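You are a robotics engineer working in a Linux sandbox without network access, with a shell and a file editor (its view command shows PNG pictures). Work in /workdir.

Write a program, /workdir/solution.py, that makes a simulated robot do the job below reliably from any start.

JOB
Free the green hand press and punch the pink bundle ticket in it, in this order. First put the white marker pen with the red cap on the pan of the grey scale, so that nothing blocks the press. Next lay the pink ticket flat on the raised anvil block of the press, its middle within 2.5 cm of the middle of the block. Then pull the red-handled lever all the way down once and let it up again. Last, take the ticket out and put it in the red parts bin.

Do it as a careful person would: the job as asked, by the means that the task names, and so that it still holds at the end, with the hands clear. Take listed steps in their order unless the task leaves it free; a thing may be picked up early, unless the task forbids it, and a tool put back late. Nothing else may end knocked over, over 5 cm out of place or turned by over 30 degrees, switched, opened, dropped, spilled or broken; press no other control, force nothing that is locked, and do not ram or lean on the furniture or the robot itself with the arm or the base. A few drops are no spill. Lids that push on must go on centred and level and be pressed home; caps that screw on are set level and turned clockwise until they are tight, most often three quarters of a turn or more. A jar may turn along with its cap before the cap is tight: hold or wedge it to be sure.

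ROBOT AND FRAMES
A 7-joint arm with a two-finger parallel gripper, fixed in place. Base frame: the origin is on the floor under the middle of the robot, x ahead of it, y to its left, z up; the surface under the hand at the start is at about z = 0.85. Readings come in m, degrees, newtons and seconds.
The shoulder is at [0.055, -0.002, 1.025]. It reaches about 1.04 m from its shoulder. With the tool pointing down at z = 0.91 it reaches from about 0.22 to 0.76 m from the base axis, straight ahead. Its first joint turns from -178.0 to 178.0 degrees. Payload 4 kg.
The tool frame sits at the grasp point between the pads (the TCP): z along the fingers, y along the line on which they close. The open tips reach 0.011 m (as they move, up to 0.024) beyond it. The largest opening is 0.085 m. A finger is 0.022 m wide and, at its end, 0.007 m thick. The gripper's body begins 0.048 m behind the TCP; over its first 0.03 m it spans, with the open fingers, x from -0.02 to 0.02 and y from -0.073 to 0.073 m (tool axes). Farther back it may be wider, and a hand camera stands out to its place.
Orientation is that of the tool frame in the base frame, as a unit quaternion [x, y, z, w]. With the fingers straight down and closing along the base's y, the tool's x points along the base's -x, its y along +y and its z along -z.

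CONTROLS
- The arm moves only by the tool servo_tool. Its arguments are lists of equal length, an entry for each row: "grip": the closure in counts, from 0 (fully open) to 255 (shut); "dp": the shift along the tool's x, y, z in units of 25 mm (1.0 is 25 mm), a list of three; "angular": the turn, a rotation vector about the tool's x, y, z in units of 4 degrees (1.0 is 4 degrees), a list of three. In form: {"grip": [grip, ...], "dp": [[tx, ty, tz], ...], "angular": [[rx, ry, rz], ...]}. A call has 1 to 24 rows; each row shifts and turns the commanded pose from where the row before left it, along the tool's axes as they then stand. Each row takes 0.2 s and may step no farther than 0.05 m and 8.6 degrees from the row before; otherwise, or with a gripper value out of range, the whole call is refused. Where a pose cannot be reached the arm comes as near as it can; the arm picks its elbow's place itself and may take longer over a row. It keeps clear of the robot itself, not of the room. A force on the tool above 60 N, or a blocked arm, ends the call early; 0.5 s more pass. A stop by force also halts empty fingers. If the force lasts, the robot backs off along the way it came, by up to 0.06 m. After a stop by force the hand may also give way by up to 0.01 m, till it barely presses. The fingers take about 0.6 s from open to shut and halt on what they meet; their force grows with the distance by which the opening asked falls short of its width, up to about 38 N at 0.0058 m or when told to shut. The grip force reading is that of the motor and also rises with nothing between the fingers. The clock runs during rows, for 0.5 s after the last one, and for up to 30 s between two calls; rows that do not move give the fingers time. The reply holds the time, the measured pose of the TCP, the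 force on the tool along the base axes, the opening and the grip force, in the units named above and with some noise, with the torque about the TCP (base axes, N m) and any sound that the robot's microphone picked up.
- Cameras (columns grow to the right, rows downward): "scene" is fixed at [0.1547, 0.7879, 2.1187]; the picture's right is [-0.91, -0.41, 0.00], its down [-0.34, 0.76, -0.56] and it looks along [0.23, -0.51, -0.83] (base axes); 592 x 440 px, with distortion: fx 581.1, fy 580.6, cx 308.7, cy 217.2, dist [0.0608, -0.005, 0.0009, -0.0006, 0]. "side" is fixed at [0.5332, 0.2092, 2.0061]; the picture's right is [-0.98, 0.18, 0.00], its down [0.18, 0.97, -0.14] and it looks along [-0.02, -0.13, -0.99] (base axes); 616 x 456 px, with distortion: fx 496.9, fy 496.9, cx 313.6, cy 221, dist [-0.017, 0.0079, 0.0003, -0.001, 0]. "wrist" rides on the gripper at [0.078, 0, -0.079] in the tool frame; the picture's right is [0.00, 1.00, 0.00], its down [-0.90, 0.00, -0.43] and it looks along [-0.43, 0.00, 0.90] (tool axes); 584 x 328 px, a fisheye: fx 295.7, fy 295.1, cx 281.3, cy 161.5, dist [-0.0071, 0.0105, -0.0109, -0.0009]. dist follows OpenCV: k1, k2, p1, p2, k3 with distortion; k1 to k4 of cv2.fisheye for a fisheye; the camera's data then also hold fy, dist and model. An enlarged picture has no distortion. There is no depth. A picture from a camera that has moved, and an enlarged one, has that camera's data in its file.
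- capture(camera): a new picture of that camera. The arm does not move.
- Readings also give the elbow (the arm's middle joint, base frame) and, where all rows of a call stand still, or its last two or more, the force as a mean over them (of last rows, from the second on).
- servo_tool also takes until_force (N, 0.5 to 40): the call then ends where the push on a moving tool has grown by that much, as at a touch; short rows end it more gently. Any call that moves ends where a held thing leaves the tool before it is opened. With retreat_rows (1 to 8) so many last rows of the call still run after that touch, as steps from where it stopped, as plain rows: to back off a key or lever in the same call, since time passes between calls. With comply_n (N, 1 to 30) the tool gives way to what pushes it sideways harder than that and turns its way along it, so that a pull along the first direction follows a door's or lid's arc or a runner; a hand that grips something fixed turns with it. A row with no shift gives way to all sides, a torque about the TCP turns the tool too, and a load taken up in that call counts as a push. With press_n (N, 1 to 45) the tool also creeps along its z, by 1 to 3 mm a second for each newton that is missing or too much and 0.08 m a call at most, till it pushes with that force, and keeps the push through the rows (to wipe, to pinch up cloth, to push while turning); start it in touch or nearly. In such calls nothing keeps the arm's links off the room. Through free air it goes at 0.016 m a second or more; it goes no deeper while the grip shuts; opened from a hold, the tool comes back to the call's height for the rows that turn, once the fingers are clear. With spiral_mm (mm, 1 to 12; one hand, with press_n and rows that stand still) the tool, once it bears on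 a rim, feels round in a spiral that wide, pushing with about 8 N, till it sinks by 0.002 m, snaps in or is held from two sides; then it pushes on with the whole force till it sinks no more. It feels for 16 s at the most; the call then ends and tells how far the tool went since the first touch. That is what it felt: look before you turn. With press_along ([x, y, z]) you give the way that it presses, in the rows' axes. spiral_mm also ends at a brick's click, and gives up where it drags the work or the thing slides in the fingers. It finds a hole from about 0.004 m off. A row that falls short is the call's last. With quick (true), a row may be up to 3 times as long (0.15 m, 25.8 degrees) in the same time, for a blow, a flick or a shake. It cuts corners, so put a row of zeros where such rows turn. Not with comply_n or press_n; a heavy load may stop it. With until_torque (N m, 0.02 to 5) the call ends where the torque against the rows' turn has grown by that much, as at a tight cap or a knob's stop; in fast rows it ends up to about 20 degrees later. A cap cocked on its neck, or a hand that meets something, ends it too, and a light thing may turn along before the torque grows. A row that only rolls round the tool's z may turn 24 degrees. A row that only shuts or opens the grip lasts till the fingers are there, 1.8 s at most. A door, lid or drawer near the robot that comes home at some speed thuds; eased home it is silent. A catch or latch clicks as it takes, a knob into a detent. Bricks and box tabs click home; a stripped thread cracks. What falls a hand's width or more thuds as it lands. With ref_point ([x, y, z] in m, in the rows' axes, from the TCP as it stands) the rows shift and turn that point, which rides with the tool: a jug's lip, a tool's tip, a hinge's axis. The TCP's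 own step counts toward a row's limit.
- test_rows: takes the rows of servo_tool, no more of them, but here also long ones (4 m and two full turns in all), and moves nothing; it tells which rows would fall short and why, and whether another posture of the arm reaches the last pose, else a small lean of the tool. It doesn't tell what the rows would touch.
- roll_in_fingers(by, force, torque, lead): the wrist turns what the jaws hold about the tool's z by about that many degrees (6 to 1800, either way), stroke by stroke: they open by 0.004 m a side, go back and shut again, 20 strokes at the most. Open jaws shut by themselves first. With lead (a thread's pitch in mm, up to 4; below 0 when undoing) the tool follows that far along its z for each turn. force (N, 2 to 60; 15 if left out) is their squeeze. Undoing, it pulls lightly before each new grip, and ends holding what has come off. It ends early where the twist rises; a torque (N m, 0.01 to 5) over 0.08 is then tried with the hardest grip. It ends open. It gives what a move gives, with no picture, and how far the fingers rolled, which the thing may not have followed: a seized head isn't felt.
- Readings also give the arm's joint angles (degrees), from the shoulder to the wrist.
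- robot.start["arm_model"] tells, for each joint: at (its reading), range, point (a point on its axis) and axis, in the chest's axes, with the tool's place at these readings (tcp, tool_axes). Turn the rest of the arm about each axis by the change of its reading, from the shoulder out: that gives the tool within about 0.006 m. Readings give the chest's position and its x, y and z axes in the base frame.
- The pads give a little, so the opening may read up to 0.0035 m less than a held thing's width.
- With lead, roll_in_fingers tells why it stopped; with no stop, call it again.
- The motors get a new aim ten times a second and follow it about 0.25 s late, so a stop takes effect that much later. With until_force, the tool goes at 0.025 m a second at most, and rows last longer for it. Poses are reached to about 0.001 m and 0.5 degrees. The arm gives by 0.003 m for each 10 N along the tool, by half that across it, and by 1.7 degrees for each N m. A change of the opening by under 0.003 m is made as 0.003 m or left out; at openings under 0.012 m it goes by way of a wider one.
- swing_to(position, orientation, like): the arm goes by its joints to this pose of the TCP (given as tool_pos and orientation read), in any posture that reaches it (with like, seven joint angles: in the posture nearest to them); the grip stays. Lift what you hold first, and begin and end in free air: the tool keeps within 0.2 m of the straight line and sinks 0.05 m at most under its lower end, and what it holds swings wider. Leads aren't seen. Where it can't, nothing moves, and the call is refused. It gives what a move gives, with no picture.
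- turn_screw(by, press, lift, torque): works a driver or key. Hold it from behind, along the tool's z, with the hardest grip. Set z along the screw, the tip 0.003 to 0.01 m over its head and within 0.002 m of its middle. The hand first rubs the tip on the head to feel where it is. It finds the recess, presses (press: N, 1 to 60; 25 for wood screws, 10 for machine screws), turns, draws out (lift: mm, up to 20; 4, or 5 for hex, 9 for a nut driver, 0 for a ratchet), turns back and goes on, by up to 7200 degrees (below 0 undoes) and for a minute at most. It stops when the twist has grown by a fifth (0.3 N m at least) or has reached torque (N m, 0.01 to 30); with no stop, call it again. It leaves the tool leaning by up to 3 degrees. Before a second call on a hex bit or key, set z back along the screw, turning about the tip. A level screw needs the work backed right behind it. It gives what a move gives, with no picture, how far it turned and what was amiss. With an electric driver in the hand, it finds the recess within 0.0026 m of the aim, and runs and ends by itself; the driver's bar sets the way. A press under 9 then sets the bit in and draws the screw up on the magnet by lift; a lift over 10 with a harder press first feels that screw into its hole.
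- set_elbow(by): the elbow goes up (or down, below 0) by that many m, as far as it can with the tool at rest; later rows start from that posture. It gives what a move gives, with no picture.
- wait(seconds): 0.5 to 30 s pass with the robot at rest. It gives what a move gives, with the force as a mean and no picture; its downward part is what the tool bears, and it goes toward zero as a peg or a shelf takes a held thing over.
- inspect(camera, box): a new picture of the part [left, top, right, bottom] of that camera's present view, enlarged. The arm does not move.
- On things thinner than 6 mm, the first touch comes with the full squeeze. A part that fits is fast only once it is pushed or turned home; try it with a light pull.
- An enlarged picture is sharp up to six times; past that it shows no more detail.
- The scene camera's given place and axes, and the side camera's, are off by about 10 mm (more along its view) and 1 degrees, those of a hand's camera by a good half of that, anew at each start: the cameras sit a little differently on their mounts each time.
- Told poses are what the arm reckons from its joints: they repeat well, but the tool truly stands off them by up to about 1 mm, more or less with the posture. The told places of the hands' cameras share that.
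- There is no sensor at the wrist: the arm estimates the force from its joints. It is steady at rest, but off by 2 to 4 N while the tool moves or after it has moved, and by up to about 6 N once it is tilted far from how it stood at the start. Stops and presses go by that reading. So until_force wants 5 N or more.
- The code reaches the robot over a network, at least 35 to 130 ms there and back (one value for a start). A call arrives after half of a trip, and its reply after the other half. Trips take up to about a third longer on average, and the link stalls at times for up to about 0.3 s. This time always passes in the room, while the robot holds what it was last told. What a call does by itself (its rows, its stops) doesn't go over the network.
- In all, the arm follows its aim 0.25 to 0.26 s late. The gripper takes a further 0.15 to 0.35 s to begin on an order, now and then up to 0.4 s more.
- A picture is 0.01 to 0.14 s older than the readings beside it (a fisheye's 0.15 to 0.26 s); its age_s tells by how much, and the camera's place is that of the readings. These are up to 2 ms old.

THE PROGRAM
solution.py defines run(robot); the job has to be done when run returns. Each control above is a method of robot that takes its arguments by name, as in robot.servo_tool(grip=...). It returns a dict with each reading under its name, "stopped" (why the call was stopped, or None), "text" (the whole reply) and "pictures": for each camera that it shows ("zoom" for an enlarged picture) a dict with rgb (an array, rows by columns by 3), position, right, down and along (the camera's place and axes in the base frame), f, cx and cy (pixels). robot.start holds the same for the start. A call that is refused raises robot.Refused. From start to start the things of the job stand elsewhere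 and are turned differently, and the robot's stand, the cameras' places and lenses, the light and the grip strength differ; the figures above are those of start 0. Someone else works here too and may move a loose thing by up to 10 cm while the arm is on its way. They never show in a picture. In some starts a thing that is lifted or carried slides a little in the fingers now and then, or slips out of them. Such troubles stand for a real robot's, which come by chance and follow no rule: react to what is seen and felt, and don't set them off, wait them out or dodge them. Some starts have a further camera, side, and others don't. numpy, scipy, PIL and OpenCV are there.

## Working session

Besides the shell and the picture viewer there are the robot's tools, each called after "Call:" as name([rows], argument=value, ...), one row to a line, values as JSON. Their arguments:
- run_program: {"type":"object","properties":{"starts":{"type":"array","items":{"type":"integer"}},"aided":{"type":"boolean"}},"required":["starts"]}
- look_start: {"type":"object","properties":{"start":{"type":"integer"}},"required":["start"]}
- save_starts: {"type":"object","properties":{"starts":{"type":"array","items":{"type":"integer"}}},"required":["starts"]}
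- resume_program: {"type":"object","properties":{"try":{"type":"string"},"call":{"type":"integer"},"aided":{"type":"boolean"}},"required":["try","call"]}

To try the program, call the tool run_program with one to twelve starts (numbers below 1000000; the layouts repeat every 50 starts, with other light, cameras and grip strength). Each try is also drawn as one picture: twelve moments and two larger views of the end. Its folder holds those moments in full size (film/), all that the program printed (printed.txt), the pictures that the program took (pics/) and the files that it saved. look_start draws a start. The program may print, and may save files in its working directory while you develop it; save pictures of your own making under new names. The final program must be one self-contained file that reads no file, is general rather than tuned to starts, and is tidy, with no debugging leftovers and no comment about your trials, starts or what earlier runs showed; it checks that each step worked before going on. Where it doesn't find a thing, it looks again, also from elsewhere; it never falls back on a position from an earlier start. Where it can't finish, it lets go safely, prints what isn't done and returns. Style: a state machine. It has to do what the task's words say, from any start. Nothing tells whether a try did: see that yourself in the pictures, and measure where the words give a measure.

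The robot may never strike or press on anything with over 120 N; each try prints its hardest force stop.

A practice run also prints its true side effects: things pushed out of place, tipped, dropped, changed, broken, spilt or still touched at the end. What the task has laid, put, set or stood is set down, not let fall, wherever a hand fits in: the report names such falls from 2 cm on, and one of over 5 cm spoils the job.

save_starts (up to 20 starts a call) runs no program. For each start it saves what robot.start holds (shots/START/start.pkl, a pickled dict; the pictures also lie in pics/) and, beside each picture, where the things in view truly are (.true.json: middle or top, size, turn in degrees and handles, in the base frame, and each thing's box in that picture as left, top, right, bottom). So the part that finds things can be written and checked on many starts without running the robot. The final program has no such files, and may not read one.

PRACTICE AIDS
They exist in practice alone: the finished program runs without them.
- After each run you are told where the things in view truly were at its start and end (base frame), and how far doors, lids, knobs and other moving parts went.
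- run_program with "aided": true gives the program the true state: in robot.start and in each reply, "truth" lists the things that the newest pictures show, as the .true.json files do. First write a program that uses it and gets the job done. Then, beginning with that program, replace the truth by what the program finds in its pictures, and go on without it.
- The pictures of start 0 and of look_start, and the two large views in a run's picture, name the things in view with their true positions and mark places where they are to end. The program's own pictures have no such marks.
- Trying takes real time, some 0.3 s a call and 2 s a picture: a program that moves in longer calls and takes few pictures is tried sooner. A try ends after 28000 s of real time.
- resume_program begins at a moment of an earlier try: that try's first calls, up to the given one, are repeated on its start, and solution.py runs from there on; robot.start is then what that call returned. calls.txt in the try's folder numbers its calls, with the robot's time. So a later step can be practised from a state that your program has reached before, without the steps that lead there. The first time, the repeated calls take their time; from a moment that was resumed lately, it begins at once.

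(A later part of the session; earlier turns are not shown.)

```bash
cd /workdir && ls && ls runs | tail -20 && cat dev/bt.sh && cat dev/drops2.py && cat dev/hook.py && wc -l src/*
```

```text
dev
log.txt
pics
runs
shots
shots.txt
solution.py
src
src_w4
src_w5
src_w6
start0
028_start56
028_start61
028_start62
028_start63
028_start64
028_start65
028_start66
028_start67
029_start0
029_start1
029_start15
029_start19
029_start21
029_start22
029_start27
029_start36
029_start4
029_start5
029_start6
029_start9
#!/bin/bash
# bt.sh [clean] : build solution.py (with the logging hook unless "clean")
cd /workdir
cat src/10_base.py src/20_arm.py src/30_sight.py src/40_slide.py src/50_job.py > solution.py
[ "$1" = clean ] || cat dev/hook.py >> solution.py
cd /tmp && python3 -c "
import runpy; runpy.run_path('/workdir/solution.py'); print('built')"
# ======== dev: let the ticket go on its way to the bin, to practise the recovery
_bin = Job.bin_ticket
def _rng(j):
    if 'rng' not in _S: _S['rng'] = np.random.default_rng(int(np.sum(j.arm.robot.start['pictures']['wrist']['rgb'], dtype=np.int64)))
    return _S['rng']
_move2 = Arm.move
def _move3(s, pose, *a, **k):
    j = _S['job']
    if _S['state'] == 'bin_ticket' and s.load is not None and not _S.get('dropped') and gap(s.pose, pose)[0] > 0.2:
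        ways = np.array(subdivide([s.pose, pose], 0.005, 5)); mid = (ways @ j.in_hand)[:, :3, 3]
        out = (np.abs(carry(inv(j.bin), mid)[:, :2]) > BIN_HALF).any(axis=1) & (carry(inv(j.press), mid)[:, 1] < -0.21)
        i = _rng(j).choice(np.flatnonzero(out)); _move2(s, ways[i]); _S['dropped'] = True
        _log('TROUBLE deliberate drop at', np.round(carry(inv(j.press), mid[i]) * 1000))
        s.grip(0.012); s.load = None
        raise Trouble('deliberate')
    return _move2(s, pose, *a, **k)
Arm.move = _move3


# ======== dev hook
import sys as _sys, time as _time, traceback as _tb
np.set_printoptions(precision=1, suppress=True, linewidth=200)
import json as _json
_LOG = open('log.txt', 'w'); _SHOTS = open('shots.txt', 'w')
_S = dict(job=None, truth={}, n=0, t=0, depth=0, lastpic='')
def _log(*a):
    print(*[round(float(x), 3) if isinstance(x, (float, np.floating)) else x for x in a], file=_LOG, flush=True)
class _Robot:
    def __init__(s, robot):
        s._r = robot; s.start = robot.start; s.Refused = robot.Refused; s._note(robot.start)
    def _note(s, r):
        t = r.get('truth')
        if t:
            t = t['things'] if isinstance(t, dict) else t
            _S['truth'].update({k['name']: k for k in t})
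        _S['t'] = r.get('t', _S['t'])
    def __getattr__(s, name):
        f = getattr(s._r, name)
        def call(**k):
            _S['n'] += 1
            try: r = f(**k)
            except s.Refused as e:
                _log('   REFUSED', _S['n'], name, str(e)[:200]); raise
            s._note(r)
            if name == 'capture':
                j = _S['job']; out = []
                t = r.get('truth') or []
                t = t['things'] if isinstance(t, dict) else t
                for q in t:
                    if q['name'] in ('marker pen', 'bundle ticket') and j.press is not None:
                        c = np.array(q['centre']); h = carry(inv(j.arm.pose), c)
                        out.append('%s %s %.0f/%s' % (q['name'].split()[1], np.round(carry(inv(j.press), c) * 1000).astype(int), q['yaw'] - yaw_of(j.press), q.get('tilt')) + (' hand %s' % (h * 1000) if np.linalg.norm(h) < 0.08 and j.arm.width < 0.02 else ''))
                _S['pics'] = _S.get('pics', 0) + 1; idx = _S['n'] + _S['pics']
                _log('  pic', _S['n'], '#%d' % idx, k['camera'], 't', _S['t'], ' | '.join(out))
                L = lambda m: None if m is None else np.round(m, 6).tolist()
                print(_json.dumps(dict(idx=idx, cam=k['camera'], state=_S.get('state'), tool=L(j.arm.pose), w=j.arm.width, load=L(j.arm.load), corr=L(j.eyes.correction), press=L(j.press), true={n: L(_true(n)) for n in ('press', 'scale', 'bin', 'ticket', 'pen')}, tilt={n: _S['truth'].get(n, {}).get('tilt') for n in ('marker pen', 'bundle ticket')})), file=_SHOTS, flush=True)
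            if r.get('stopped') and not (k.get('until_force') and 'as was asked' in r['stopped']): _log('   stop', _S['n'], r['stopped'][:150])
            for w in ('thud', 'click', 'crack'):
                if w in r.get('text', '') and name != 'capture': _log('   sound', _S['n'], [l for l in r['text'].split('\n') if w in l][0][:120])
            return r
        return call
def _true(name):
    T = _S['truth']
    def flat(n, d, z=None):
        k = T[n]; return level(*k.get('centre', k.get('top'))[:2], k['yaw'] + d, BENCH_Z if z is None else k['centre'][2])
    try:
        return dict(press=lambda: flat('snap press anvil', 90), scale=lambda: flat('bench scale', 90), bin=lambda: flat('packed bin', -90), ticket=lambda: flat('bundle ticket', 90, 1), pen=lambda: flat('marker pen', 0, 1))[name]()
    except KeyError: return None
def _err(name, pose):
    t = _true(name); j = _S['job']; s = ''
    if j is not None and j.press is not None:
        l = inv(j.press) @ pose; s = 'at %s yaw %.0f tilt %.0f' % (np.round(l[:3, 3] * 1000).astype(int), yaw_of(l), tilt_of(l))
    if t is not None:
        d = inv(t) @ pose; s += ' ERR %s' % np.r_[d[:3, 3] * 1000, wrap(yaw_of(d))]
    return s
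def _wrap(cls, name, after):
    f = getattr(cls, name)
    def g(self, *a, **k):
        t0 = _time.process_time(); _S['depth'] += cls is Shape
        try: r = f(self, *a, **k)
        finally: _S['depth'] -= cls is Shape
        after(self, r, a, _time.process_time() - t0); return r
    setattr(cls, name, g)
def _fit(s, r, a, dt):
    if not _S['depth']: _log('   fit', s.name, 'shown', r.shown, 'matched', r.matched, _err(s.name, r.pose))
_wrap(Shape, 'fit', _fit)
_wrap(Shape, 'find', lambda s, r, a, dt: _log('   find', s.name, *(('shown', r.shown, 'matched', r.matched, _err(s.name, r.pose)) if r else ('NONE',)), 'cpu %.1f' % dt))
_wrap(Arm, 'touch', lambda s, r, a, dt: _log('   touch', _S['n'], r, 'left %.1f' % (1000 * gap(s.pose, a[0])[0]), 'F', s.force))
_wrap(Job, 'close_on', lambda s, r, a, dt: _log('   closed', _S['n'], s.arm.width))
_wrap(Job, 'drag', lambda s, r, a, dt: _log('   drag', _S['n'], a[0] * (1000, 1000, 1), '->', a[1] * (1000, 1000, 1)))
_wrap(Job, 'begin', lambda s, r, a, dt: _log('   begin', _S['n'], r, 'of', len(a[0]), 'q', np.round(s.arm.joints).astype(int), 'cpu %.1f' % dt))
_wrap(Bench, '__init__', lambda s, r, a, dt: _log('   bench left', s.left, 'front', s.front))
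_wrap(Eyes, 'calibrate', lambda s, r, a, dt: _log('   correction', s.correction[:3, 3] * 1000, Rotation.from_matrix(s.correction[:3, :3]).as_rotvec(degrees=True)))
_wrap(SlidePlan, '__init__', lambda s, r, a, dt: (_log('   plan cpu %.1f' % dt), cv2.imwrite('map%d.png' % _S['n'], np.uint8(np.clip(128 + 2000 * s.bench.free, 0, 255) * (s.bench.free > 0))[::-1, ::-1])))
def _state(name):
    f = getattr(Job, name)
    def g(self):
        _S['job'] = self; _S['state'] = name; _log('STATE', name, 'call', _S['n'], 't', _S['t'])
        try: return f(self)
        except (Trouble, self.arm.robot.Refused) as e:
            _log('TROUBLE', name, e); raise
        except Exception:
            _log('CRASH', _tb.format_exc()); raise
    setattr(Job, name, g)
for _s in State:
    if _s is not State.DONE: _state(_s.name.lower())
_touch0 = Arm.touch
def _touch1(s, pose, *a):
    j = _S['job']
    if _S['state'] == 'free_ticket': _log('   go', *[np.round(carry(inv(j.press), carry(q, fingertip(0) * Z)) * 1000).astype(int) for q in (s.pose, pose)], 'lean %.0f' % (180 - tilt_of(pose)))
    return _touch0(s, pose, *a)
Arm.touch = _touch1
_swing0 = Arm._swing
def _swing1(s, q):
    a = s.joints; j = _S['job']; ok = _swing0(s, q)
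    if not ok: _log('   refused from', np.round(a).astype(int), 'to', np.round(q).astype(int))
    elif s.load is not None and j.press is not None:
        way = carry(inv(j.press) @ s.chain.forward(np.linspace(a, q, 3)[1:])[0], s.load[:, :3].mean(axis=0)[None])[:, 0]
        _log('   carried', *np.round(way * 1000).astype(int), 'q', np.round(s.joints).astype(int))
    return ok
Arm._swing = _swing1
def run(robot):
    job = Job(_Robot(robot)); job.run()
    _log('END t', _S['t'], 'calls', _S['n'], 'cpu %.0f' % _time.process_time(), job.pen_placed, job.punched, job.binned)
  133 src/10_base.py
  314 src/20_arm.py
  433 src/30_sight.py
  117 src/40_slide.py
  682 src/50_job.py
 1679 total
```

```bash
cd /workdir && cat src/50_job.py | head -360
```

```text
# ---------------------------------------------------------------- the job

class State(Enum):
    FIND_PRESS = auto()
    SURVEY = auto()
    FIND_PEN = auto()
    PICK_PEN = auto()
    PLACE_PEN = auto()
    FIND_TICKET = auto()
    FREE_TICKET = auto()
    SLIDE_TICKET = auto()
    PINCH_TICKET = auto()
    LAY_TICKET = auto()
    PULL_LEVER = auto()
    BIN_TICKET = auto()
    RECOVER = auto()
    GIVE_UP = auto()
    DONE = auto()


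ROBOT_POLE = (-0.075, 0.145, 0.7), (-0.025, 0.195, 2.2)
SURVEYED = 0.47
SWEEP = (-0.17, -0.05), (-0.15, -0.35), (0.1, -0.45), (0.12, -0.18), (-0.1, -0.65)
OVERHANG = 0.044
PINCH_DEPTH, PINCH_TILT, PINCH_OPENING = 0.036, 15, 0.05
LAY_PLACE = -0.027, 0.012
CLEAR_SPOT = -0.16, -0.17, 0.0
VISITS, TROUBLES = 40, 5

PEN_ON_PAN = (-PEN_HALF, -PEN_RADIUS, 0), (PEN_HALF, PEN_RADIUS, 0.045)
PEN_BALLS = np.array([(x, 0, 0, PEN_RADIUS) for x in np.linspace(-0.06, 0.06, 9)])
TICKET_BALLS = np.array([(*TICKET_HALF * (x, y), 0, 0.001)
                         for x in (-1, 0, 1) for y in np.linspace(-1, 1, 5)])


class Job:
    """The state machine: each state has a method of its name that returns the next state."""

    def __init__(self, robot):
        self.arm = Arm(robot)
        self.eyes = Eyes(robot, self.arm)
        self.press = self.bench = self.scale = self.bin = self.pen = self.ticket = None
        self.held = self.in_hand = self.doubted = None
        self.way_out, self.pushed_at = [], []
        self.pen_placed = self.punched = self.binned = False

    def run(self):
        state, visits, troubles = State.FIND_PRESS, Counter(), Counter()
        while state is not State.DONE:
            visits[state] += 1
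            if visits[state] > VISITS or troubles[state] >= TROUBLES:
                state = State.GIVE_UP
            try:
                state = getattr(self, state.name.lower())()
            except (Trouble, self.arm.robot.Refused) as trouble:
                print(f"{state.name}: {trouble}")
                troubles[state] += 1
                state = State.DONE if state is State.GIVE_UP else State.RECOVER
        for done, step in ((self.pen_placed, "the pen is not on the scale's pan"),
                           (self.punched, "the ticket is not punched"),
                           (self.binned, "the ticket is not in the bin")):
            if not done:
                print("Not done:", step)

    # ------------------------------------------------------------ getting about

    def room(self, clutter=LOW_CLUTTER, lever=True, into_bin=False, heights=None):
        """What to keep off. The bench far from the press is taken to hold tall things."""
        front, left, back, stout = inv(self.press)[0, 3] + 0.2, 1.0, 0.26, 0.045
        if self.bench:
            front, left, stout = self.bench.front, self.bench.left, 0.014
        blocks = [PRESS_BASE, PRESS_ANVIL, *PRESS_CHEEKS, ((front, -2, -1), (2, left, 0)),
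                  ((front, -2, -1), (2, -0.05, clutter))]
        if not into_bin:
            blocks.append(((front, -2, 0), (2, -SURVEYED, TALL_CLUTTER)))
        placed = [(np.eye(4), ROBOT_POLE)]
        if lever:
            placed.append((self.press @ lever_pose(0),
                           ((0, -stout, -stout), (LEVER_LENGTH + stout - 0.014, stout, stout))))
        if self.bin is not None:
            back = max(back, carry(inv(self.press) @ self.bin, corners(BIN_BLOCK))[:, 0].max())
            placed += [(self.bin, block) for block in (round_bin() if into_bin else [BIN_BLOCK])]
        blocks.append(((back, -2, 0), (2, 2, 2)))
        placed += [(self.press, block) for block in blocks]
        return Room(placed) if heights is None else Room(placed, self.bench.relief(heights))

    def place_of(self, pose):
        local = inv(self.press) @ pose
        return np.array([local[0, 3], local[1, 3], wrap(yaw_of(local))])

    def pose_at(self, place, height=0.0):
        return self.press @ level(*place, height)

    def begin(self, routines, room, balls, preferences=0.0, enough=0.02):
        """Picks one of the hand paths and travels to where it begins; gives its index."""
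        index, joints = self.arm.choose(routines, room, balls, np.array(preferences), enough)
        first = routines[index][0]
        way = np.array(subdivide([self.arm.pose, first], 0.02, 7))
        free = room.hand_clearance(way, self.arm.balls())
        if (len(way) < 10 and np.abs(joints - self.arm.joints).max() < 25
                and free.min() > min(0.03, *free[[0, -1]]) - 0.002):
            self.arm.move(first)
        else:
            self.arm.travel(joints, self.room())
        return index

    def back_out(self):
        """Leaves a tight place the way that was noted on going in."""
        while self.way_out:
            self.arm.move(self.way_out.pop(0), step=0.02, slack=0.02)

    # ------------------------------------------------------------ looking

    def look_at(self, target, distance, leans, sides, headings, elsewhere=False):
        """Brings the hand's camera over a point and takes a picture.

        The camera stands toward one of `sides`, and the fingers lie toward one of `headings`
        from it; both are bearings in the press frame. The first of the leans is liked best.
        """
        poses, preferences = [], []
        now = self.arm.pose @ self.eyes.mount
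        for lean, side, heading in product(leans, sides, headings):
            along = (self.press @ turn(Z, side) @ turn(Y, lean))[:3, :3] @ -Z
            down = (self.press @ turn(Z, heading))[:3, 0]
            camera = frame(target - distance * along, along, np.cross(down, along))
            way, spin = gap(camera, now)
            if (lean or side == sides[0]) and (way > 0.07 or not elsewhere):
                poses.append([camera @ inv(self.eyes.mount)])
                preferences.append(-abs(lean - leans[0]) / 60 - spin / 300)
        self.begin(poses, self.room(), self.arm.balls(), preferences, enough=0.05)
        return self.eyes.take()

    def view(self, shape, target, elsewhere):
        """A picture of a thing from where nothing stands in the way."""
        x, y, _ = carry(inv(self.press), target)
        if np.hypot(x, y) < 0.12:
            return self.look_at(target, 0.27, (30, 40, 20), (180, 150, 210), (0, -30, 30),
                                elsewhere)
        distance = 0.42 if shape is BIN or self.in_bin(target) else 0.33
        return self.look_at(target, distance, (0, 15, 30), range(0, 360, 60), range(0, 360, 45),
                            elsewhere)

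    def hints(self, shape, last):
        """Places to look at: where the thing was, where a fixed camera sees it, the whole bench."""
        if last is not None:
            yield last[:3, 3]
        for place in SWEEP:
            for name in self.eyes.fixed:
                fit = shape.find([self.eyes.take(name)], carry(self.press, (-0.05, -0.3, 0)), 0.55)
                if fit:
                    yield fit.pose[:3, 3]
                    break
            yield carry(self.press, (*place, 0))

    def locate(self, shape, last):
        """Measures a thing with the hand's camera; gives its pose and the picture."""
        elsewhere = False
        for target in self.hints(shape, last):
            for _ in range(3):
                try:
                    picture = self.view(shape, target, elsewhere)
                except Unreachable:
                    break
                fit = shape.find([picture], target, 0.3)
                elsewhere = fit is None or gap(fit.pose, shift(target))[0] < 0.07
                if fit is None:
                    break
                if elsewhere and fit.shown > 0.55:
                    return fit.pose, picture
                target = fit.pose[:3, 3]
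        raise Trouble(f"the {shape.name} is nowhere to be seen")

    def confirm(self, shape, pose, leeway=0.015):
        """Looks from where the hand is: the thing's pose, or None if it seems to have been moved.

        A pose that was doubted, and then measured alike again, stands.
        """
        fit = shape.fit([self.eyes.take()], pose, LEVEL, 0.012)
        if shape.convinces(fit) and gap(fit.pose, pose)[0] < leeway:
            return fit.pose
        doubted, self.doubted = self.doubted, pose
        return pose if doubted is not None and gap(doubted, pose)[0] < 0.008 else None

    def in_bin(self, point, margin=0.0):
        limits = (*BIN_HALF - margin, BIN_HEIGHT - 0.025)
        return self.bin is not None and np.all(np.abs(carry(inv(self.bin), point)) < limits)

    def on_pan(self, pen):
        return np.abs(carry(inv(self.scale), pen[:3, 3]) - PAN_MIDDLE)[:2].max() < PAN_HALF - 0.03

    # ------------------------------------------------------------ holding

    def close_on(self, shape, in_hand, balls, widths, rows=2):
        """Shuts the fingers and makes sure that they hold something of the expected width."""
        self.arm.grip(0.0, rows)
        if not widths[0] < self.arm.width < widths[1]:
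            raise Trouble(f"the fingers did not get the {shape.name}")
        self.held, self.in_hand = shape, in_hand
        self.arm.load = np.column_stack([carry(in_hand, balls[:, :3]), balls[:, 3]])

    def check_hold(self):
        if self.arm.load is None or self.arm.width < 0.0008:
            self.arm.load = None
            raise Trouble(f"the {self.held.name} is no longer in the fingers")

    def let_go(self, opening, rows):
        self.held = self.arm.load = None
        self.arm.opening = max(self.arm.width - 0.003, 0)
        self.arm.grip(opening, rows)

    # ------------------------------------------------------------ states: the lie of the land

    def find_press(self):
        """Seeks the press with each camera, lifting and turning the arm between tries."""
        self.arm.grip(FULL_OPENING)
        aloft = shift(0.15 * Z) @ self.arm.pose
        for bearing in (None, 0, 35, -35, -70):
            if bearing is not None:
                self.arm.follow([turn(Z, bearing) @ aloft])
            for name in (*self.eyes.fixed, "wrist"):
                picture = self.eyes.take(name)
                fit = PRESS.find([picture], (0.25, 0), 0.85)
                if fit:
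                    faces_robot = inv(fit.pose)[0, 3] < 0
                    self.press = fit.pose if faces_robot else fit.pose @ turn(Z, 180)
                    fit = BIN.find([picture], self.press[:3, 3], 0.75)
                    self.bin = fit and fit.pose
                    return State.SURVEY
        print("The press is nowhere to be seen.")
        return State.GIVE_UP

    def survey(self):
        """Looks at the press from three sides, then measures the bench and what is on it."""
        views, leeway = [], np.array([0, -15, 15])
        for target, side, heading in (((-0.07, 0.02), 165, 0), ((-0.03, -0.05), 255, 90),
                                      ((-0.12, -0.11), 210, 170)):
            views.append(self.look_at(carry(self.press, (*target, 0)), 0.35, (25, 35),
                                      side + leeway, heading + leeway))
            if len(views) == 1:
                fit = PRESS.find(views, self.press[:3, 3], 0.1)
                if fit is None:
                    raise Trouble("the hand's camera does not see the press")
                self.press = fit.pose @ turn(Z, 180 * (fit.pose[:3, 0] @ self.press[:3, 0] < 0))
        self.press = self.eyes.calibrate(views, self.press)
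        self.bench = Bench(self.press, views)
        pen = PEN.find(views, self.press[:3, 3], 0.15)
        scale = SCALE.find(views[-1:], carry(self.press, (-0.15, -0.3, 0)), 0.3)
        self.scale = scale.pose if scale and scale.shown > 0.6 else self.locate(SCALE, None)[0]
        self.bin, picture = self.locate(BIN, self.bin)
        self.bench.update(picture)
        self.pen = pen and pen.pose
        return State.PICK_PEN if pen else State.FIND_PEN

    # ------------------------------------------------------------ states: the pen

    def find_pen(self):
        """Checks that the pen lies on the pan; if not, measures it from two sides."""
        self.arm.grip(FULL_OPENING)
        self.pen, picture = self.locate(PEN, self.pen)
        scale = SCALE.find([picture], self.scale[:3, 3], 0.15)
        self.scale = scale.pose if scale and scale.shown > 0.5 else self.scale
        self.pen_placed = self.on_pan(self.pen)
        if self.pen_placed:
            return State.DONE if self.binned else State.FIND_TICKET
        pictures = [picture, self.view(PEN, self.pen[:3, 3], True)]
        fit = PEN.find(pictures, self.pen[:3, 3], 0.05)
        if fit is None:
            raise Trouble("the pictures of the pen do not agree")
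        lying = PEN.lying(pictures, fit.pose, 7, 0.009)
        self.pen = fit.pose if lying is None else lying
        return State.PICK_PEN

    def pick_pen(self):
        """Takes the pen by its free end and draws it out, or where there is room if it is loose."""
        pen = self.pen
        wedged = pen[2, 3] > BENCH_Z + ANVIL_TOP
        on_bench = pen[2, 3] < BENCH_Z + 2 * PEN_RADIUS
        if wedged and pen[:3, 0] @ self.press[:3, 0] > 0:
            pen = pen @ turn(Z, 180)
        opening, above, places, fuss = ((0.045, 0.015, [0.04], 1) if wedged else
                                        (0.031, 0.018, np.linspace(-0.035, 0.035, 5), 10))
        routines, holds, preferences = [], [], []
        for along, roll, pitch, flip in product(places, range(-40, 41, 10), (0, 10, 20, 30),
                                                (0, 180)):
            grasp = (shift(along * X) @ turn(Y, pitch) @ shift(above * Z) @ turn(X, 180)
                     @ turn(Z, flip))
            tool = pen @ turn(X, roll) @ grasp
            drawn = shift(0.09 * wedged * pen[:3, 0]) @ tool
            routines.append([tool @ shift(-0.08 * Z), tool, drawn, shift(0.07 * Z) @ drawn])
            holds.append(inv(grasp))
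            tips = carry(inv(self.press) @ tool, finger_balls(opening)[[0, 1, 7, 8], :3])
            cramped = on_bench * np.clip(0.01 - self.bench.distance(tips).min(), 0, 0.02)
            preferences.append(-fuss * (abs(roll) / 100 + pitch / 40) - 10 * abs(along)
                               - 200 * cramped)
        self.arm.grip(opening)
        index = self.begin(routines, self.room(0), hand_balls(opening), preferences, 0.008)
        hover, tool, drawn, lifted = routines[index]
        if self.confirm(PEN, self.pen, 0.007) is None:
            return State.FIND_PEN
        self.way_out = [hover]
        self.arm.move(tool @ shift(-0.025 * Z), step=0.02)
        if self.arm.touch(tool, 8) and gap(self.arm.pose, tool)[0] > 0.004:
            raise Trouble("something is in the way of the fingers")
        self.close_on(PEN, holds[index], PEN_BALLS, (0.012, 0.022))
        self.way_out = [drawn, lifted]
        self.back_out()
        self.check_hold()
        return State.PLACE_PEN

    def place_pen(self):
        """Lowers the pen, corner to corner, onto the middle of the pan."""
        rests = [shift(PAN_MIDDLE + PEN_RADIUS * Z) @ turn(Z, yaw) @ inv(self.in_hand)
                 for yaw in (45, 135, 225, 315)]
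        routines = [[shift(up * Z) @ self.scale @ rest for up in (0.09, 0.02)] for rest in rests]
        rest = rests[self.begin(routines, self.room(0), self.arm.balls())]
        self.check_hold()
        scale = self.confirm(SCALE, self.scale)
        if scale is None:
            self.scale = self.locate(SCALE, self.scale)[0]
            return State.PLACE_PEN
        self.scale, tool = scale, scale @ rest
        self.way_out = [shift(0.09 * Z) @ tool]
        self.arm.move(shift(0.025 * Z) @ tool, step=0.02)
        if not self.arm.touch(shift(-0.012 * Z) @ tool):
            raise Trouble("the pen did not meet the pan")
        self.check_hold()
        self.let_go(0.036, 5)
        self.pen = tool @ self.in_hand
        self.back_out()
        fit = PEN.find([self.eyes.take()], self.pen[:3, 3], 0.05)
        self.pen_placed = fit is not None and self.on_pan(fit.pose)
        if not self.pen_placed:
            return State.FIND_PEN
        return State.FIND_PEN if self.binned else State.FIND_TICKET

    # ------------------------------------------------------------ states: the ticket

    def find_ticket(self):
        """Sees where the ticket is and how it lies, and chooses what comes next by that."""
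        self.arm.grip(FULL_OPENING)
        untouched = self.ticket is None
        self.ticket, picture = self.locate(TICKET, self.ticket)
        lying = TICKET.lying([picture], self.ticket, 4, 0.007)
        if lying is None and not self.in_bin(self.ticket[:3, 3], 0.02):
            pictures = [picture, self.view(TICKET, self.ticket[:3, 3], True)]
            fit = TICKET.find(pictures, self.ticket[:3, 3], 0.05)
            if fit is None:
                raise Trouble("the pictures of the ticket do not agree")
            self.ticket, lying = fit.pose, TICKET.lying(pictures, fit.pose, 5, 0.008)
        self.binned = self.in_bin(self.ticket[:3, 3])
        if self.binned:
            return State.FIND_PEN if self.punched else State.GIVE_UP
        if lying is None:
            return State.FREE_TICKET
        self.ticket, place = lying, self.place_of(lying)
        if lying[2, 3] < BENCH_Z + ANVIL_TOP:
            self.bench.update(picture, lying if untouched else None)
            return State.SLIDE_TICKET if self.bench.clearance(place) > -0.01 else State.FREE_TICKET
        off_middle = np.linalg.norm(place[:2] - ANVIL_MIDDLE)
        if off_middle < 0.021 and not self.punched:
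```

```bash
cd /workdir && cat src/50_job.py | tail -n +361
```

```text
            return State.PULL_LEVER
        return State.PINCH_TICKET if off_middle < 0.06 else State.FREE_TICKET

    def slide_plan(self):
        """The ways from where the ticket lies to where one end overhangs the bench's left edge."""
        goal = (PRESS_BASE[0][0] - 0.08, self.bench.left + OVERHANG - TICKET_HALF[1], 0.0)
        shoulder = carry(inv(self.press), self.arm.shoulder)
        return SlidePlan(self.bench, self.place_of(self.ticket), goal, shoulder)

    def free_ticket(self):
        """Gives a ticket that leans or lies on something one light push toward bare bench."""
        known = [(self.press, b) for b in (PRESS_BASE, PRESS_ANVIL, *PRESS_CHEEKS, *PRESS_BOLTS)]
        heights = self.bench.heights(known + [(self.scale, SCALE_TOP), (self.scale, SCALE_KEY),
                                              (self.pen, PEN_ON_PAN), (self.bin, BIN_BLOCK)])
        pushes = self.slide_plan().pushes(inv(self.press) @ self.ticket, heights)
        pushes = sorted(((gain / 200 - 2 * sum(np.linalg.norm(start - spot) < 0.015
                                               for spot in self.pushed_at), start, end)
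                         for gain, start, end in pushes), key=lambda push: -push[0])[:12]
        if not pushes:
            raise Trouble("the ticket is hemmed in")
        slants = [(0, 0), *product((20, 40), range(0, 360, 60))]
        routines, spots, preferences = [], [], []
        for (merit, *way), (lean, side), flip in product(pushes, slants, range(0, 360, 90)):
            slant = turn(Z, side) @ turn(Y, lean) @ turn(X, 180) @ turn(Z, flip)
            start, end = (self.press @ shift(spot + 0.006 * Z) @ slant @ shift(-fingertip(0) * Z)
                          for spot in way)
            routines.append([shift(0.08 * Z) @ start, start, end])
            spots.append(way[0])
            preferences.append(merit - lean / 40)
        self.arm.grip(0.0)
        balls = hand_balls(0)[hand_balls(0)[:, 3] > 0.01]
        index = self.begin(routines, self.room(0, heights=heights), balls, preferences, 0.008)
        hover, start, end = routines[index]
        self.pushed_at.append(spots[index])
        self.way_out = [hover]
        self.arm.move(shift(0.04 * Z) @ start, step=0.015)
        self.arm.touch(shift(-0.006 * Z) @ start)
        short = self.arm.pose[2, 3] - start[2, 3]
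        if short < 0.008:
            self.arm.touch(shift(short * Z) @ end, 7)
            self.way_out = [shift(0.3 * (start - end)[:3, 3] + 0.07 * Z) @ self.arm.pose]
        self.back_out()
        return State.FIND_TICKET

    def slide_ticket(self):
        """Drags the ticket with the fingertips till one end overhangs the bench's left edge."""
        place, plan = self.place_of(self.ticket), self.slide_plan()
        path = plan.path(place)
        if self.bench.clearance(path).min() < -0.02:
            raise Trouble("the ticket is hemmed in")
        leg, flip = self.begin_leg(path)
        if leg is None:
            return State.FREE_TICKET
        rest = plan.cost_at(leg[-1])
        for _ in range(40):
            picture = self.eyes.take()
            spot, score = TICKET.search([picture], self.ticket[:3, 3], 0.06, ON_BENCH)
            fit = TICKET.fit([picture], spot @ ON_BENCH, LEVEL)
            seen = self.place_of(fit.pose)
            seen[2] = place[2] + wrap(seen[2] - place[2])
            if score < 0.3 or not TICKET.convinces(fit) or not plan.covers(seen):
                return State.FIND_TICKET
            self.ticket = fit.pose
            if np.all(np.abs(seen - plan.goal)[:2] < (0.015, 0.004)) and -7 < wrap(seen[2]) < 4:
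                return State.PINCH_TICKET
            place = plan.next_stop(seen, rest)
            self.drag(seen, place, flip)
            self.ticket = self.pose_at(place, TICKET_THICKNESS / 2)
            if rest and plan.cost_at(place) <= rest:
                return State.FIND_TICKET
        raise Trouble("the ticket does not slide to the edge")

    def begin_leg(self, path):
        """Takes up a posture for as much of the path as it can; gives that, and the hand's flip."""
        balls = np.vstack([hand_balls(0.05), WRIST_BALLS + (0, 0, 0.05, 0)])
        for leg in (path[:count] for count in (len(path), 60, 35, 20, 10, 4)):
            routines = [[self.over(self.pose_at(p, 0.05), flip) for p in (*leg[::6], leg[-1])]
                        for flip in (180, 0)]
            with suppress(Unreachable):
                return leg, (180, 0)[self.begin(routines, self.room(0), balls, (1, 0))]
        return None, None

    def over(self, spot, flip, opening=0.0):
        """Tool pose with the fingertips on a level spot.

        The hand leans toward the shoulder to reach far, and away from the lever and the bin;
        with open fingers it leans only so that both tips stay down.
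        """
        def toward(point):
            return carry(inv(spot), point) * (1, 1, 0)

        reach = -toward(self.arm.shoulder)
        lean = unit(reach) * np.clip(190 * (np.linalg.norm(reach) - UPRIGHT_REACH), 0, 30)
        wall = carry(self.bin, np.clip(carry(inv(self.bin), spot[:3, 3]), *BIN_BLOCK))
        for berth in toward([carry(self.press, LEVER_TIP), wall]):
            lean += unit(berth) * 190 * max(BERTH - np.linalg.norm(berth), 0)
        return (spot @ turn(np.cross(lean, Z) * (opening == 0, 1, 0), 1) @ turn(X, 180)
                @ turn(Z, flip) @ shift(-fingertip(opening) * Z))

    def drag(self, start, stop, flip):
        """One drag: by shut fingers, or by wide open ones if the ticket has to turn.

        The ticket lags behind the fingertips, so they begin behind its middle and go a little
        farther than it should. Open fingers sit so that their knuckles keep off things.
        """
        change = (inv(self.pose_at(start)) @ self.pose_at(stop))[:2, 3]
        spin = stop[2] - start[2]
        opening = 0.08 if abs(spin) > 3.5 else 0.0
        slack, most = TICKET_HALF - (0.018, opening / 2 + 0.014), np.array([0.003, 0.003, 8])
        seat = -0.25 * change
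        if opening:
            knuckles = carry(np.array([level(*start), level(*stop)]), [-0.074 * Y, 0.074 * Y])
            right, left = self.bench.distance(knuckles).min(axis=0) - 0.012
            seat[1] = np.median([-right, seat[1], left])
        elif self.bench.inside(stop) < 0.04:
            seat[1] = min(seat[1], -0.015 * np.cos(np.radians(stop[2])))
        lead = np.clip((0.1, 0.1, 0.3) * np.array([*change, spin]), -most, most)
        seat = shift(*np.clip(seat, -slack, slack), TICKET_THICKNESS)
        down = self.over(self.pose_at(start) @ seat, flip, opening)
        end = self.over(self.pose_at(stop) @ level(*lead, 0) @ seat, flip, opening)
        self.arm.opening = opening
        self.arm.move(shift(0.04 * Z) @ down)
        self.way_out = [shift(0.06 * Z) @ down]
        self.arm.move(shift(0.012 * Z) @ down, step=0.012)
        if not self.arm.touch(shift(-0.008 * Z) @ down):
            raise Trouble("the fingertips did not meet the ticket")
        end = shift((self.arm.aim[2, 3] - down[2, 3]) * Z) @ end
        self.arm.follow([end], step=0.005 if opening else 0.008, degrees=3, settle=3,
                        press_n=8, press_along=(-down[2, :3]).tolist())
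        self.arm.aim, self.way_out = self.arm.pose, []
        self.arm.move(shift(0.032 * Z) @ self.arm.pose, slack=0.02)
        self.arm.move(self.over(self.pose_at(stop, 0.05), flip), slack=0.02)

    def pinch_ticket(self):
        """Gets a finger under an overhanging end; shutting tips the ticket about its far edge."""
        on_anvil = self.ticket[2, 3] > BENCH_Z + ANVIL_TOP / 2
        ticket = self.pose_at(self.place_of(self.ticket), self.ticket[2, 3] - BENCH_Z)
        routines, holds, preferences = [], [], []
        for end, inset in product((1, -1), (0.009, 0.006, 0.003)):
            tcp = PINCH_DEPTH - fingertip(0) - TICKET_HALF[0], end * (TICKET_HALF[1] - inset), 0
            holds.append(inv(frame(tcp, X, -end * Y)))
            tool = tipped(ticket) @ inv(holds[-1])
            near = shift(carry(ticket, (-0.055, 0.005 * end, 0)) - ticket[:3, 3]) @ tool
            hover = shift(carry(ticket, (-0.085, 0.015 * end, 0.08)) - ticket[:3, 3]) @ tool
            routines.append([hover, near, tool])
            preferences.append(end / 2 + 100 * inset)
        self.arm.grip(PINCH_OPENING)
        try:
            index = self.begin(routines, self.room(0), hand_balls(PINCH_OPENING), preferences,
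                               0.005)
        except Unreachable:
            return State.FREE_TICKET
        hover, near, tool = routines[index]
        if self.confirm(TICKET, ticket, 0.01) is None:
            return State.FIND_TICKET
        self.way_out = [hover]
        self.arm.move(near, step=0.02)
        self.way_out = [near, hover]
        self.arm.move(tool, step=0.008)
        self.close_on(TICKET, holds[index], TICKET_BALLS, (0.0008, 0.005), rows=12)
        way = ([(0, 0, 0.006), (-0.04, 0, 0.01), (-0.14, 0, 0.04)] if on_anvil
               else [(0, 0, 0.025), (0, -0.07, 0.06)])
        self.way_out = [shift(self.press[:3, :3] @ step) @ tool for step in way]
        self.back_out()
        self.check_hold()
        return State.BIN_TICKET if self.punched else State.LAY_TICKET

    def lay_ticket(self):
        """Sets the ticket's far edge on the anvil; opening the fingers lowers the rest of it."""
        end = -np.sign(self.arm.pose[:3, 0] @ self.press[:3, 1])
        ticket = self.pose_at((LAY_PLACE[0], end * LAY_PLACE[1], 0)) @ ON_ANVIL

        def hand(*offset):
            return shift(self.press[:3, :3] @ offset) @ tipped(ticket) @ inv(self.in_hand)

        ready = hand(-0.11, 0, 0.02)
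        self.begin([[ready, hand(0, 0, 0.008)]], self.room(0), WRIST_BALLS)
        self.way_out = [ready]
        self.arm.move(hand(-0.03, 0, 0.008), step=0.02)
        self.arm.move(hand(0, 0, 0.008), step=0.008)
        self.arm.move(hand(0, 0, 0.001), step=0.003)
        self.check_hold()
        self.let_go(PINCH_OPENING, 9)
        self.ticket = ticket
        self.way_out = [hand(-0.06, 0.008 * end, 0.001), hand(-0.1, 0.008 * end, 0.08)]
        self.back_out()
        return State.FIND_TICKET

    def pull_lever(self):
        """Takes the handle from the side, follows its arc till it stops, and brings it back up."""
        def hand(pulled, flip):
            grasp = frame((LEVER_GRIP, -0.005, 0), Y, -X) @ turn(Z, flip)
            return self.press @ lever_pose(pulled) @ grasp

        def pulled():
            x, _, z = carry(inv(self.press @ lever_pose(0)), self.arm.pose[:3, 3])
            return np.degrees(np.arctan2(z, x))

        self.arm.grip(0.07)
        routines = [[hand(0, flip) @ shift(-0.09 * Z), *(hand(a, flip) for a in range(0, 56, 11))]
                    for flip in (0, 180)]
        flip = 180 * self.begin(routines, self.room(0, lever=False), hand_balls(0.03))
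        self.way_out = [hand(0, flip) @ shift(-0.09 * Z)]
        self.arm.move(hand(0, flip), step=0.02)
        self.arm.grip(0.0)
        if not 0.02 < self.arm.width < 0.034:
            raise Trouble("the fingers did not get the lever's handle")
        asked = LEVER_TRAVEL - 2.5
        stopped = self.arm.follow([hand(a, flip) for a in np.linspace(2.5, asked, 21)])
        while not stopped and asked < LEVER_TRAVEL + 10:
            before = pulled()
            asked += max(1.0, LEVER_TRAVEL - 1 - before)
            stopped = self.arm.follow([hand(asked, flip)], step=0.002)
            if before > LEVER_TRAVEL - 2 and pulled() - before < 0.4:
                break
        self.punched = pulled() > LEVER_TRAVEL - 3
        self.arm.follow([hand(a, flip) for a in np.linspace(pulled(), 0, 22)])
        self.arm.grip(0.07)
        self.back_out()
        if not self.punched:
            raise Trouble("the lever did not go all the way down")
        return State.FIND_TICKET

    def bin_ticket(self):
        """Stands the ticket on the bin's floor, leaning, and lets it tip over.

        The hand turns downward over clear bench, and then goes straight across to the bin.
        """
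        stands, routines, preferences = [], [], []
        for yaw, lean, pitch, across, along in product(
                (0, 180), (-20, -12, 12, 20), (0, 8, -8), (0.02, 0.035, 0.05), (-0.025, 0, 0.025)):
            rise = BIN_FLOOR + TICKET_HALF[1] * np.sin(np.radians(abs(pitch)))
            edge = turn(Z, yaw) @ shift(along, np.sign(lean) * across, rise)
            middle = edge @ turn(X, 180 + lean) @ turn(Y, pitch) @ shift(-TICKET_HALF[0] * Z)
            stands.append(middle @ shift(-self.in_hand[:3, 3]))
            tool = self.bin @ stands[-1]
            hover = tool @ shift(-0.2 * Z)
            lookout = hover @ shift(0.04, 0, -0.06) @ turn(Y, 17)
            aside = (carry(self.press, CLEAR_SPOT) - (lookout @ self.in_hand)[:3, 3]) * (1, 1, 0)
            routines.append([shift(aside) @ lookout, lookout, hover, tool])
            preferences.append(abs(lean) / 60 - abs(pitch) / 16 - 8 * abs(along))
        balls = np.vstack([hand_balls(0.028), self.arm.load])
        index = self.begin(routines, self.room(0, into_bin=True), balls, preferences, 0.015)
        stand = stands[index]
        self.arm.move(routines[index][1])
        self.check_hold()
        pose = self.confirm(BIN, self.bin)
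        if pose is None:
            self.bin = self.locate(BIN, self.bin)[0]
            return State.BIN_TICKET
        self.bin, tool = pose, pose @ stand
        self.arm.move(tool @ shift(-0.2 * Z))
        self.way_out = [tool @ shift(-0.2 * Z)]
        self.arm.move(tool @ shift(-0.12 * Z), step=0.025)
        for _ in range(3):
            if not self.arm.touch(tool @ shift(0.03 * Z)):
                raise Trouble("the ticket did not meet the bin's floor")
            short = (inv(self.arm.pose) @ tool)[2, 3]
            if short < 0.015:
                break
        if short > 0.035:
            raise Trouble("something is in the way into the bin")
        self.let_go(0.028, 6)
        self.ticket = self.bin
        self.back_out()
        return State.FIND_TICKET

    # ------------------------------------------------------------ states: trouble

    def recover(self):
        """Gets the hand clear, and takes the job up again from what is still in it."""
        if self.arm.load is None:
            if self.held:
                below = level(*(self.arm.pose @ self.in_hand)[:2, 3], 0)
                if self.held is PEN:
                    self.pen = below
                else:
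                    self.ticket = below
            self.held = None
            self.arm.grip(max(self.arm.width + 0.02, PINCH_OPENING))
        self.back_out()
        if self.bench is None or self.scale is None or self.bin is None:
            return State.FIND_PRESS if self.bench is None else State.SURVEY
        if self.held is PEN:
            return State.PLACE_PEN
        if self.held is TICKET:
            return State.BIN_TICKET if self.punched else State.LAY_TICKET
        return State.FIND_TICKET if self.pen_placed and not self.binned else State.FIND_PEN

    def give_up(self):
        """Sets down what the hand holds on bare bench, and lifts the hand clear."""
        self.back_out()
        if self.arm.load is not None:
            places = np.mgrid[-0.4:0:0.02, -0.3:0.1:0.02, 0:1].reshape(3, -1).T
            free = np.minimum(self.bench.clearance(places), self.bench.inside(places) - 0.07)
            grip = inv(self.in_hand) if self.held is PEN else turn(X, 180)
            routines = [[self.pose_at(places[free.argmax()], z) @ turn(Z, yaw) @ grip
                         for z in (0.15, 0.07)] for yaw in range(0, 360, 45)]
            hover = routines[self.begin(routines, self.room(0), self.arm.balls())][0]
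            self.arm.touch(shift(-0.16 * Z) @ hover)
            self.let_go(0.04, 6)
            self.arm.move(hover)
        return State.DONE


def tipped(ticket):
    """The ticket's pose once it is tipped up about its far edge."""
    return ticket @ shift(TICKET_HALF[0] * X) @ turn(Y, PINCH_TILT) @ shift(-TICKET_HALF[0] * X)


def round_bin():
    """Blocks for the bin's walls, and for the unknown things that may stand round it."""
    (x, y), blocks = BIN_HALF, []
    for inset, outer, height in ((0.005, 0.03, BIN_HEIGHT), (-0.03, 0.25, TALL_CLUTTER)):
        a, b, c, d = x - inset, y - inset, x + outer, y + outer
        blocks += [((a, -d, 0), (c, d, height)), ((-c, -d, 0), (-a, d, height)),
                   ((-c, b, 0), (c, d, height)), ((-c, -d, 0), (c, -b, height))]
    return blocks


def run(robot):
    Job(robot).run()
```

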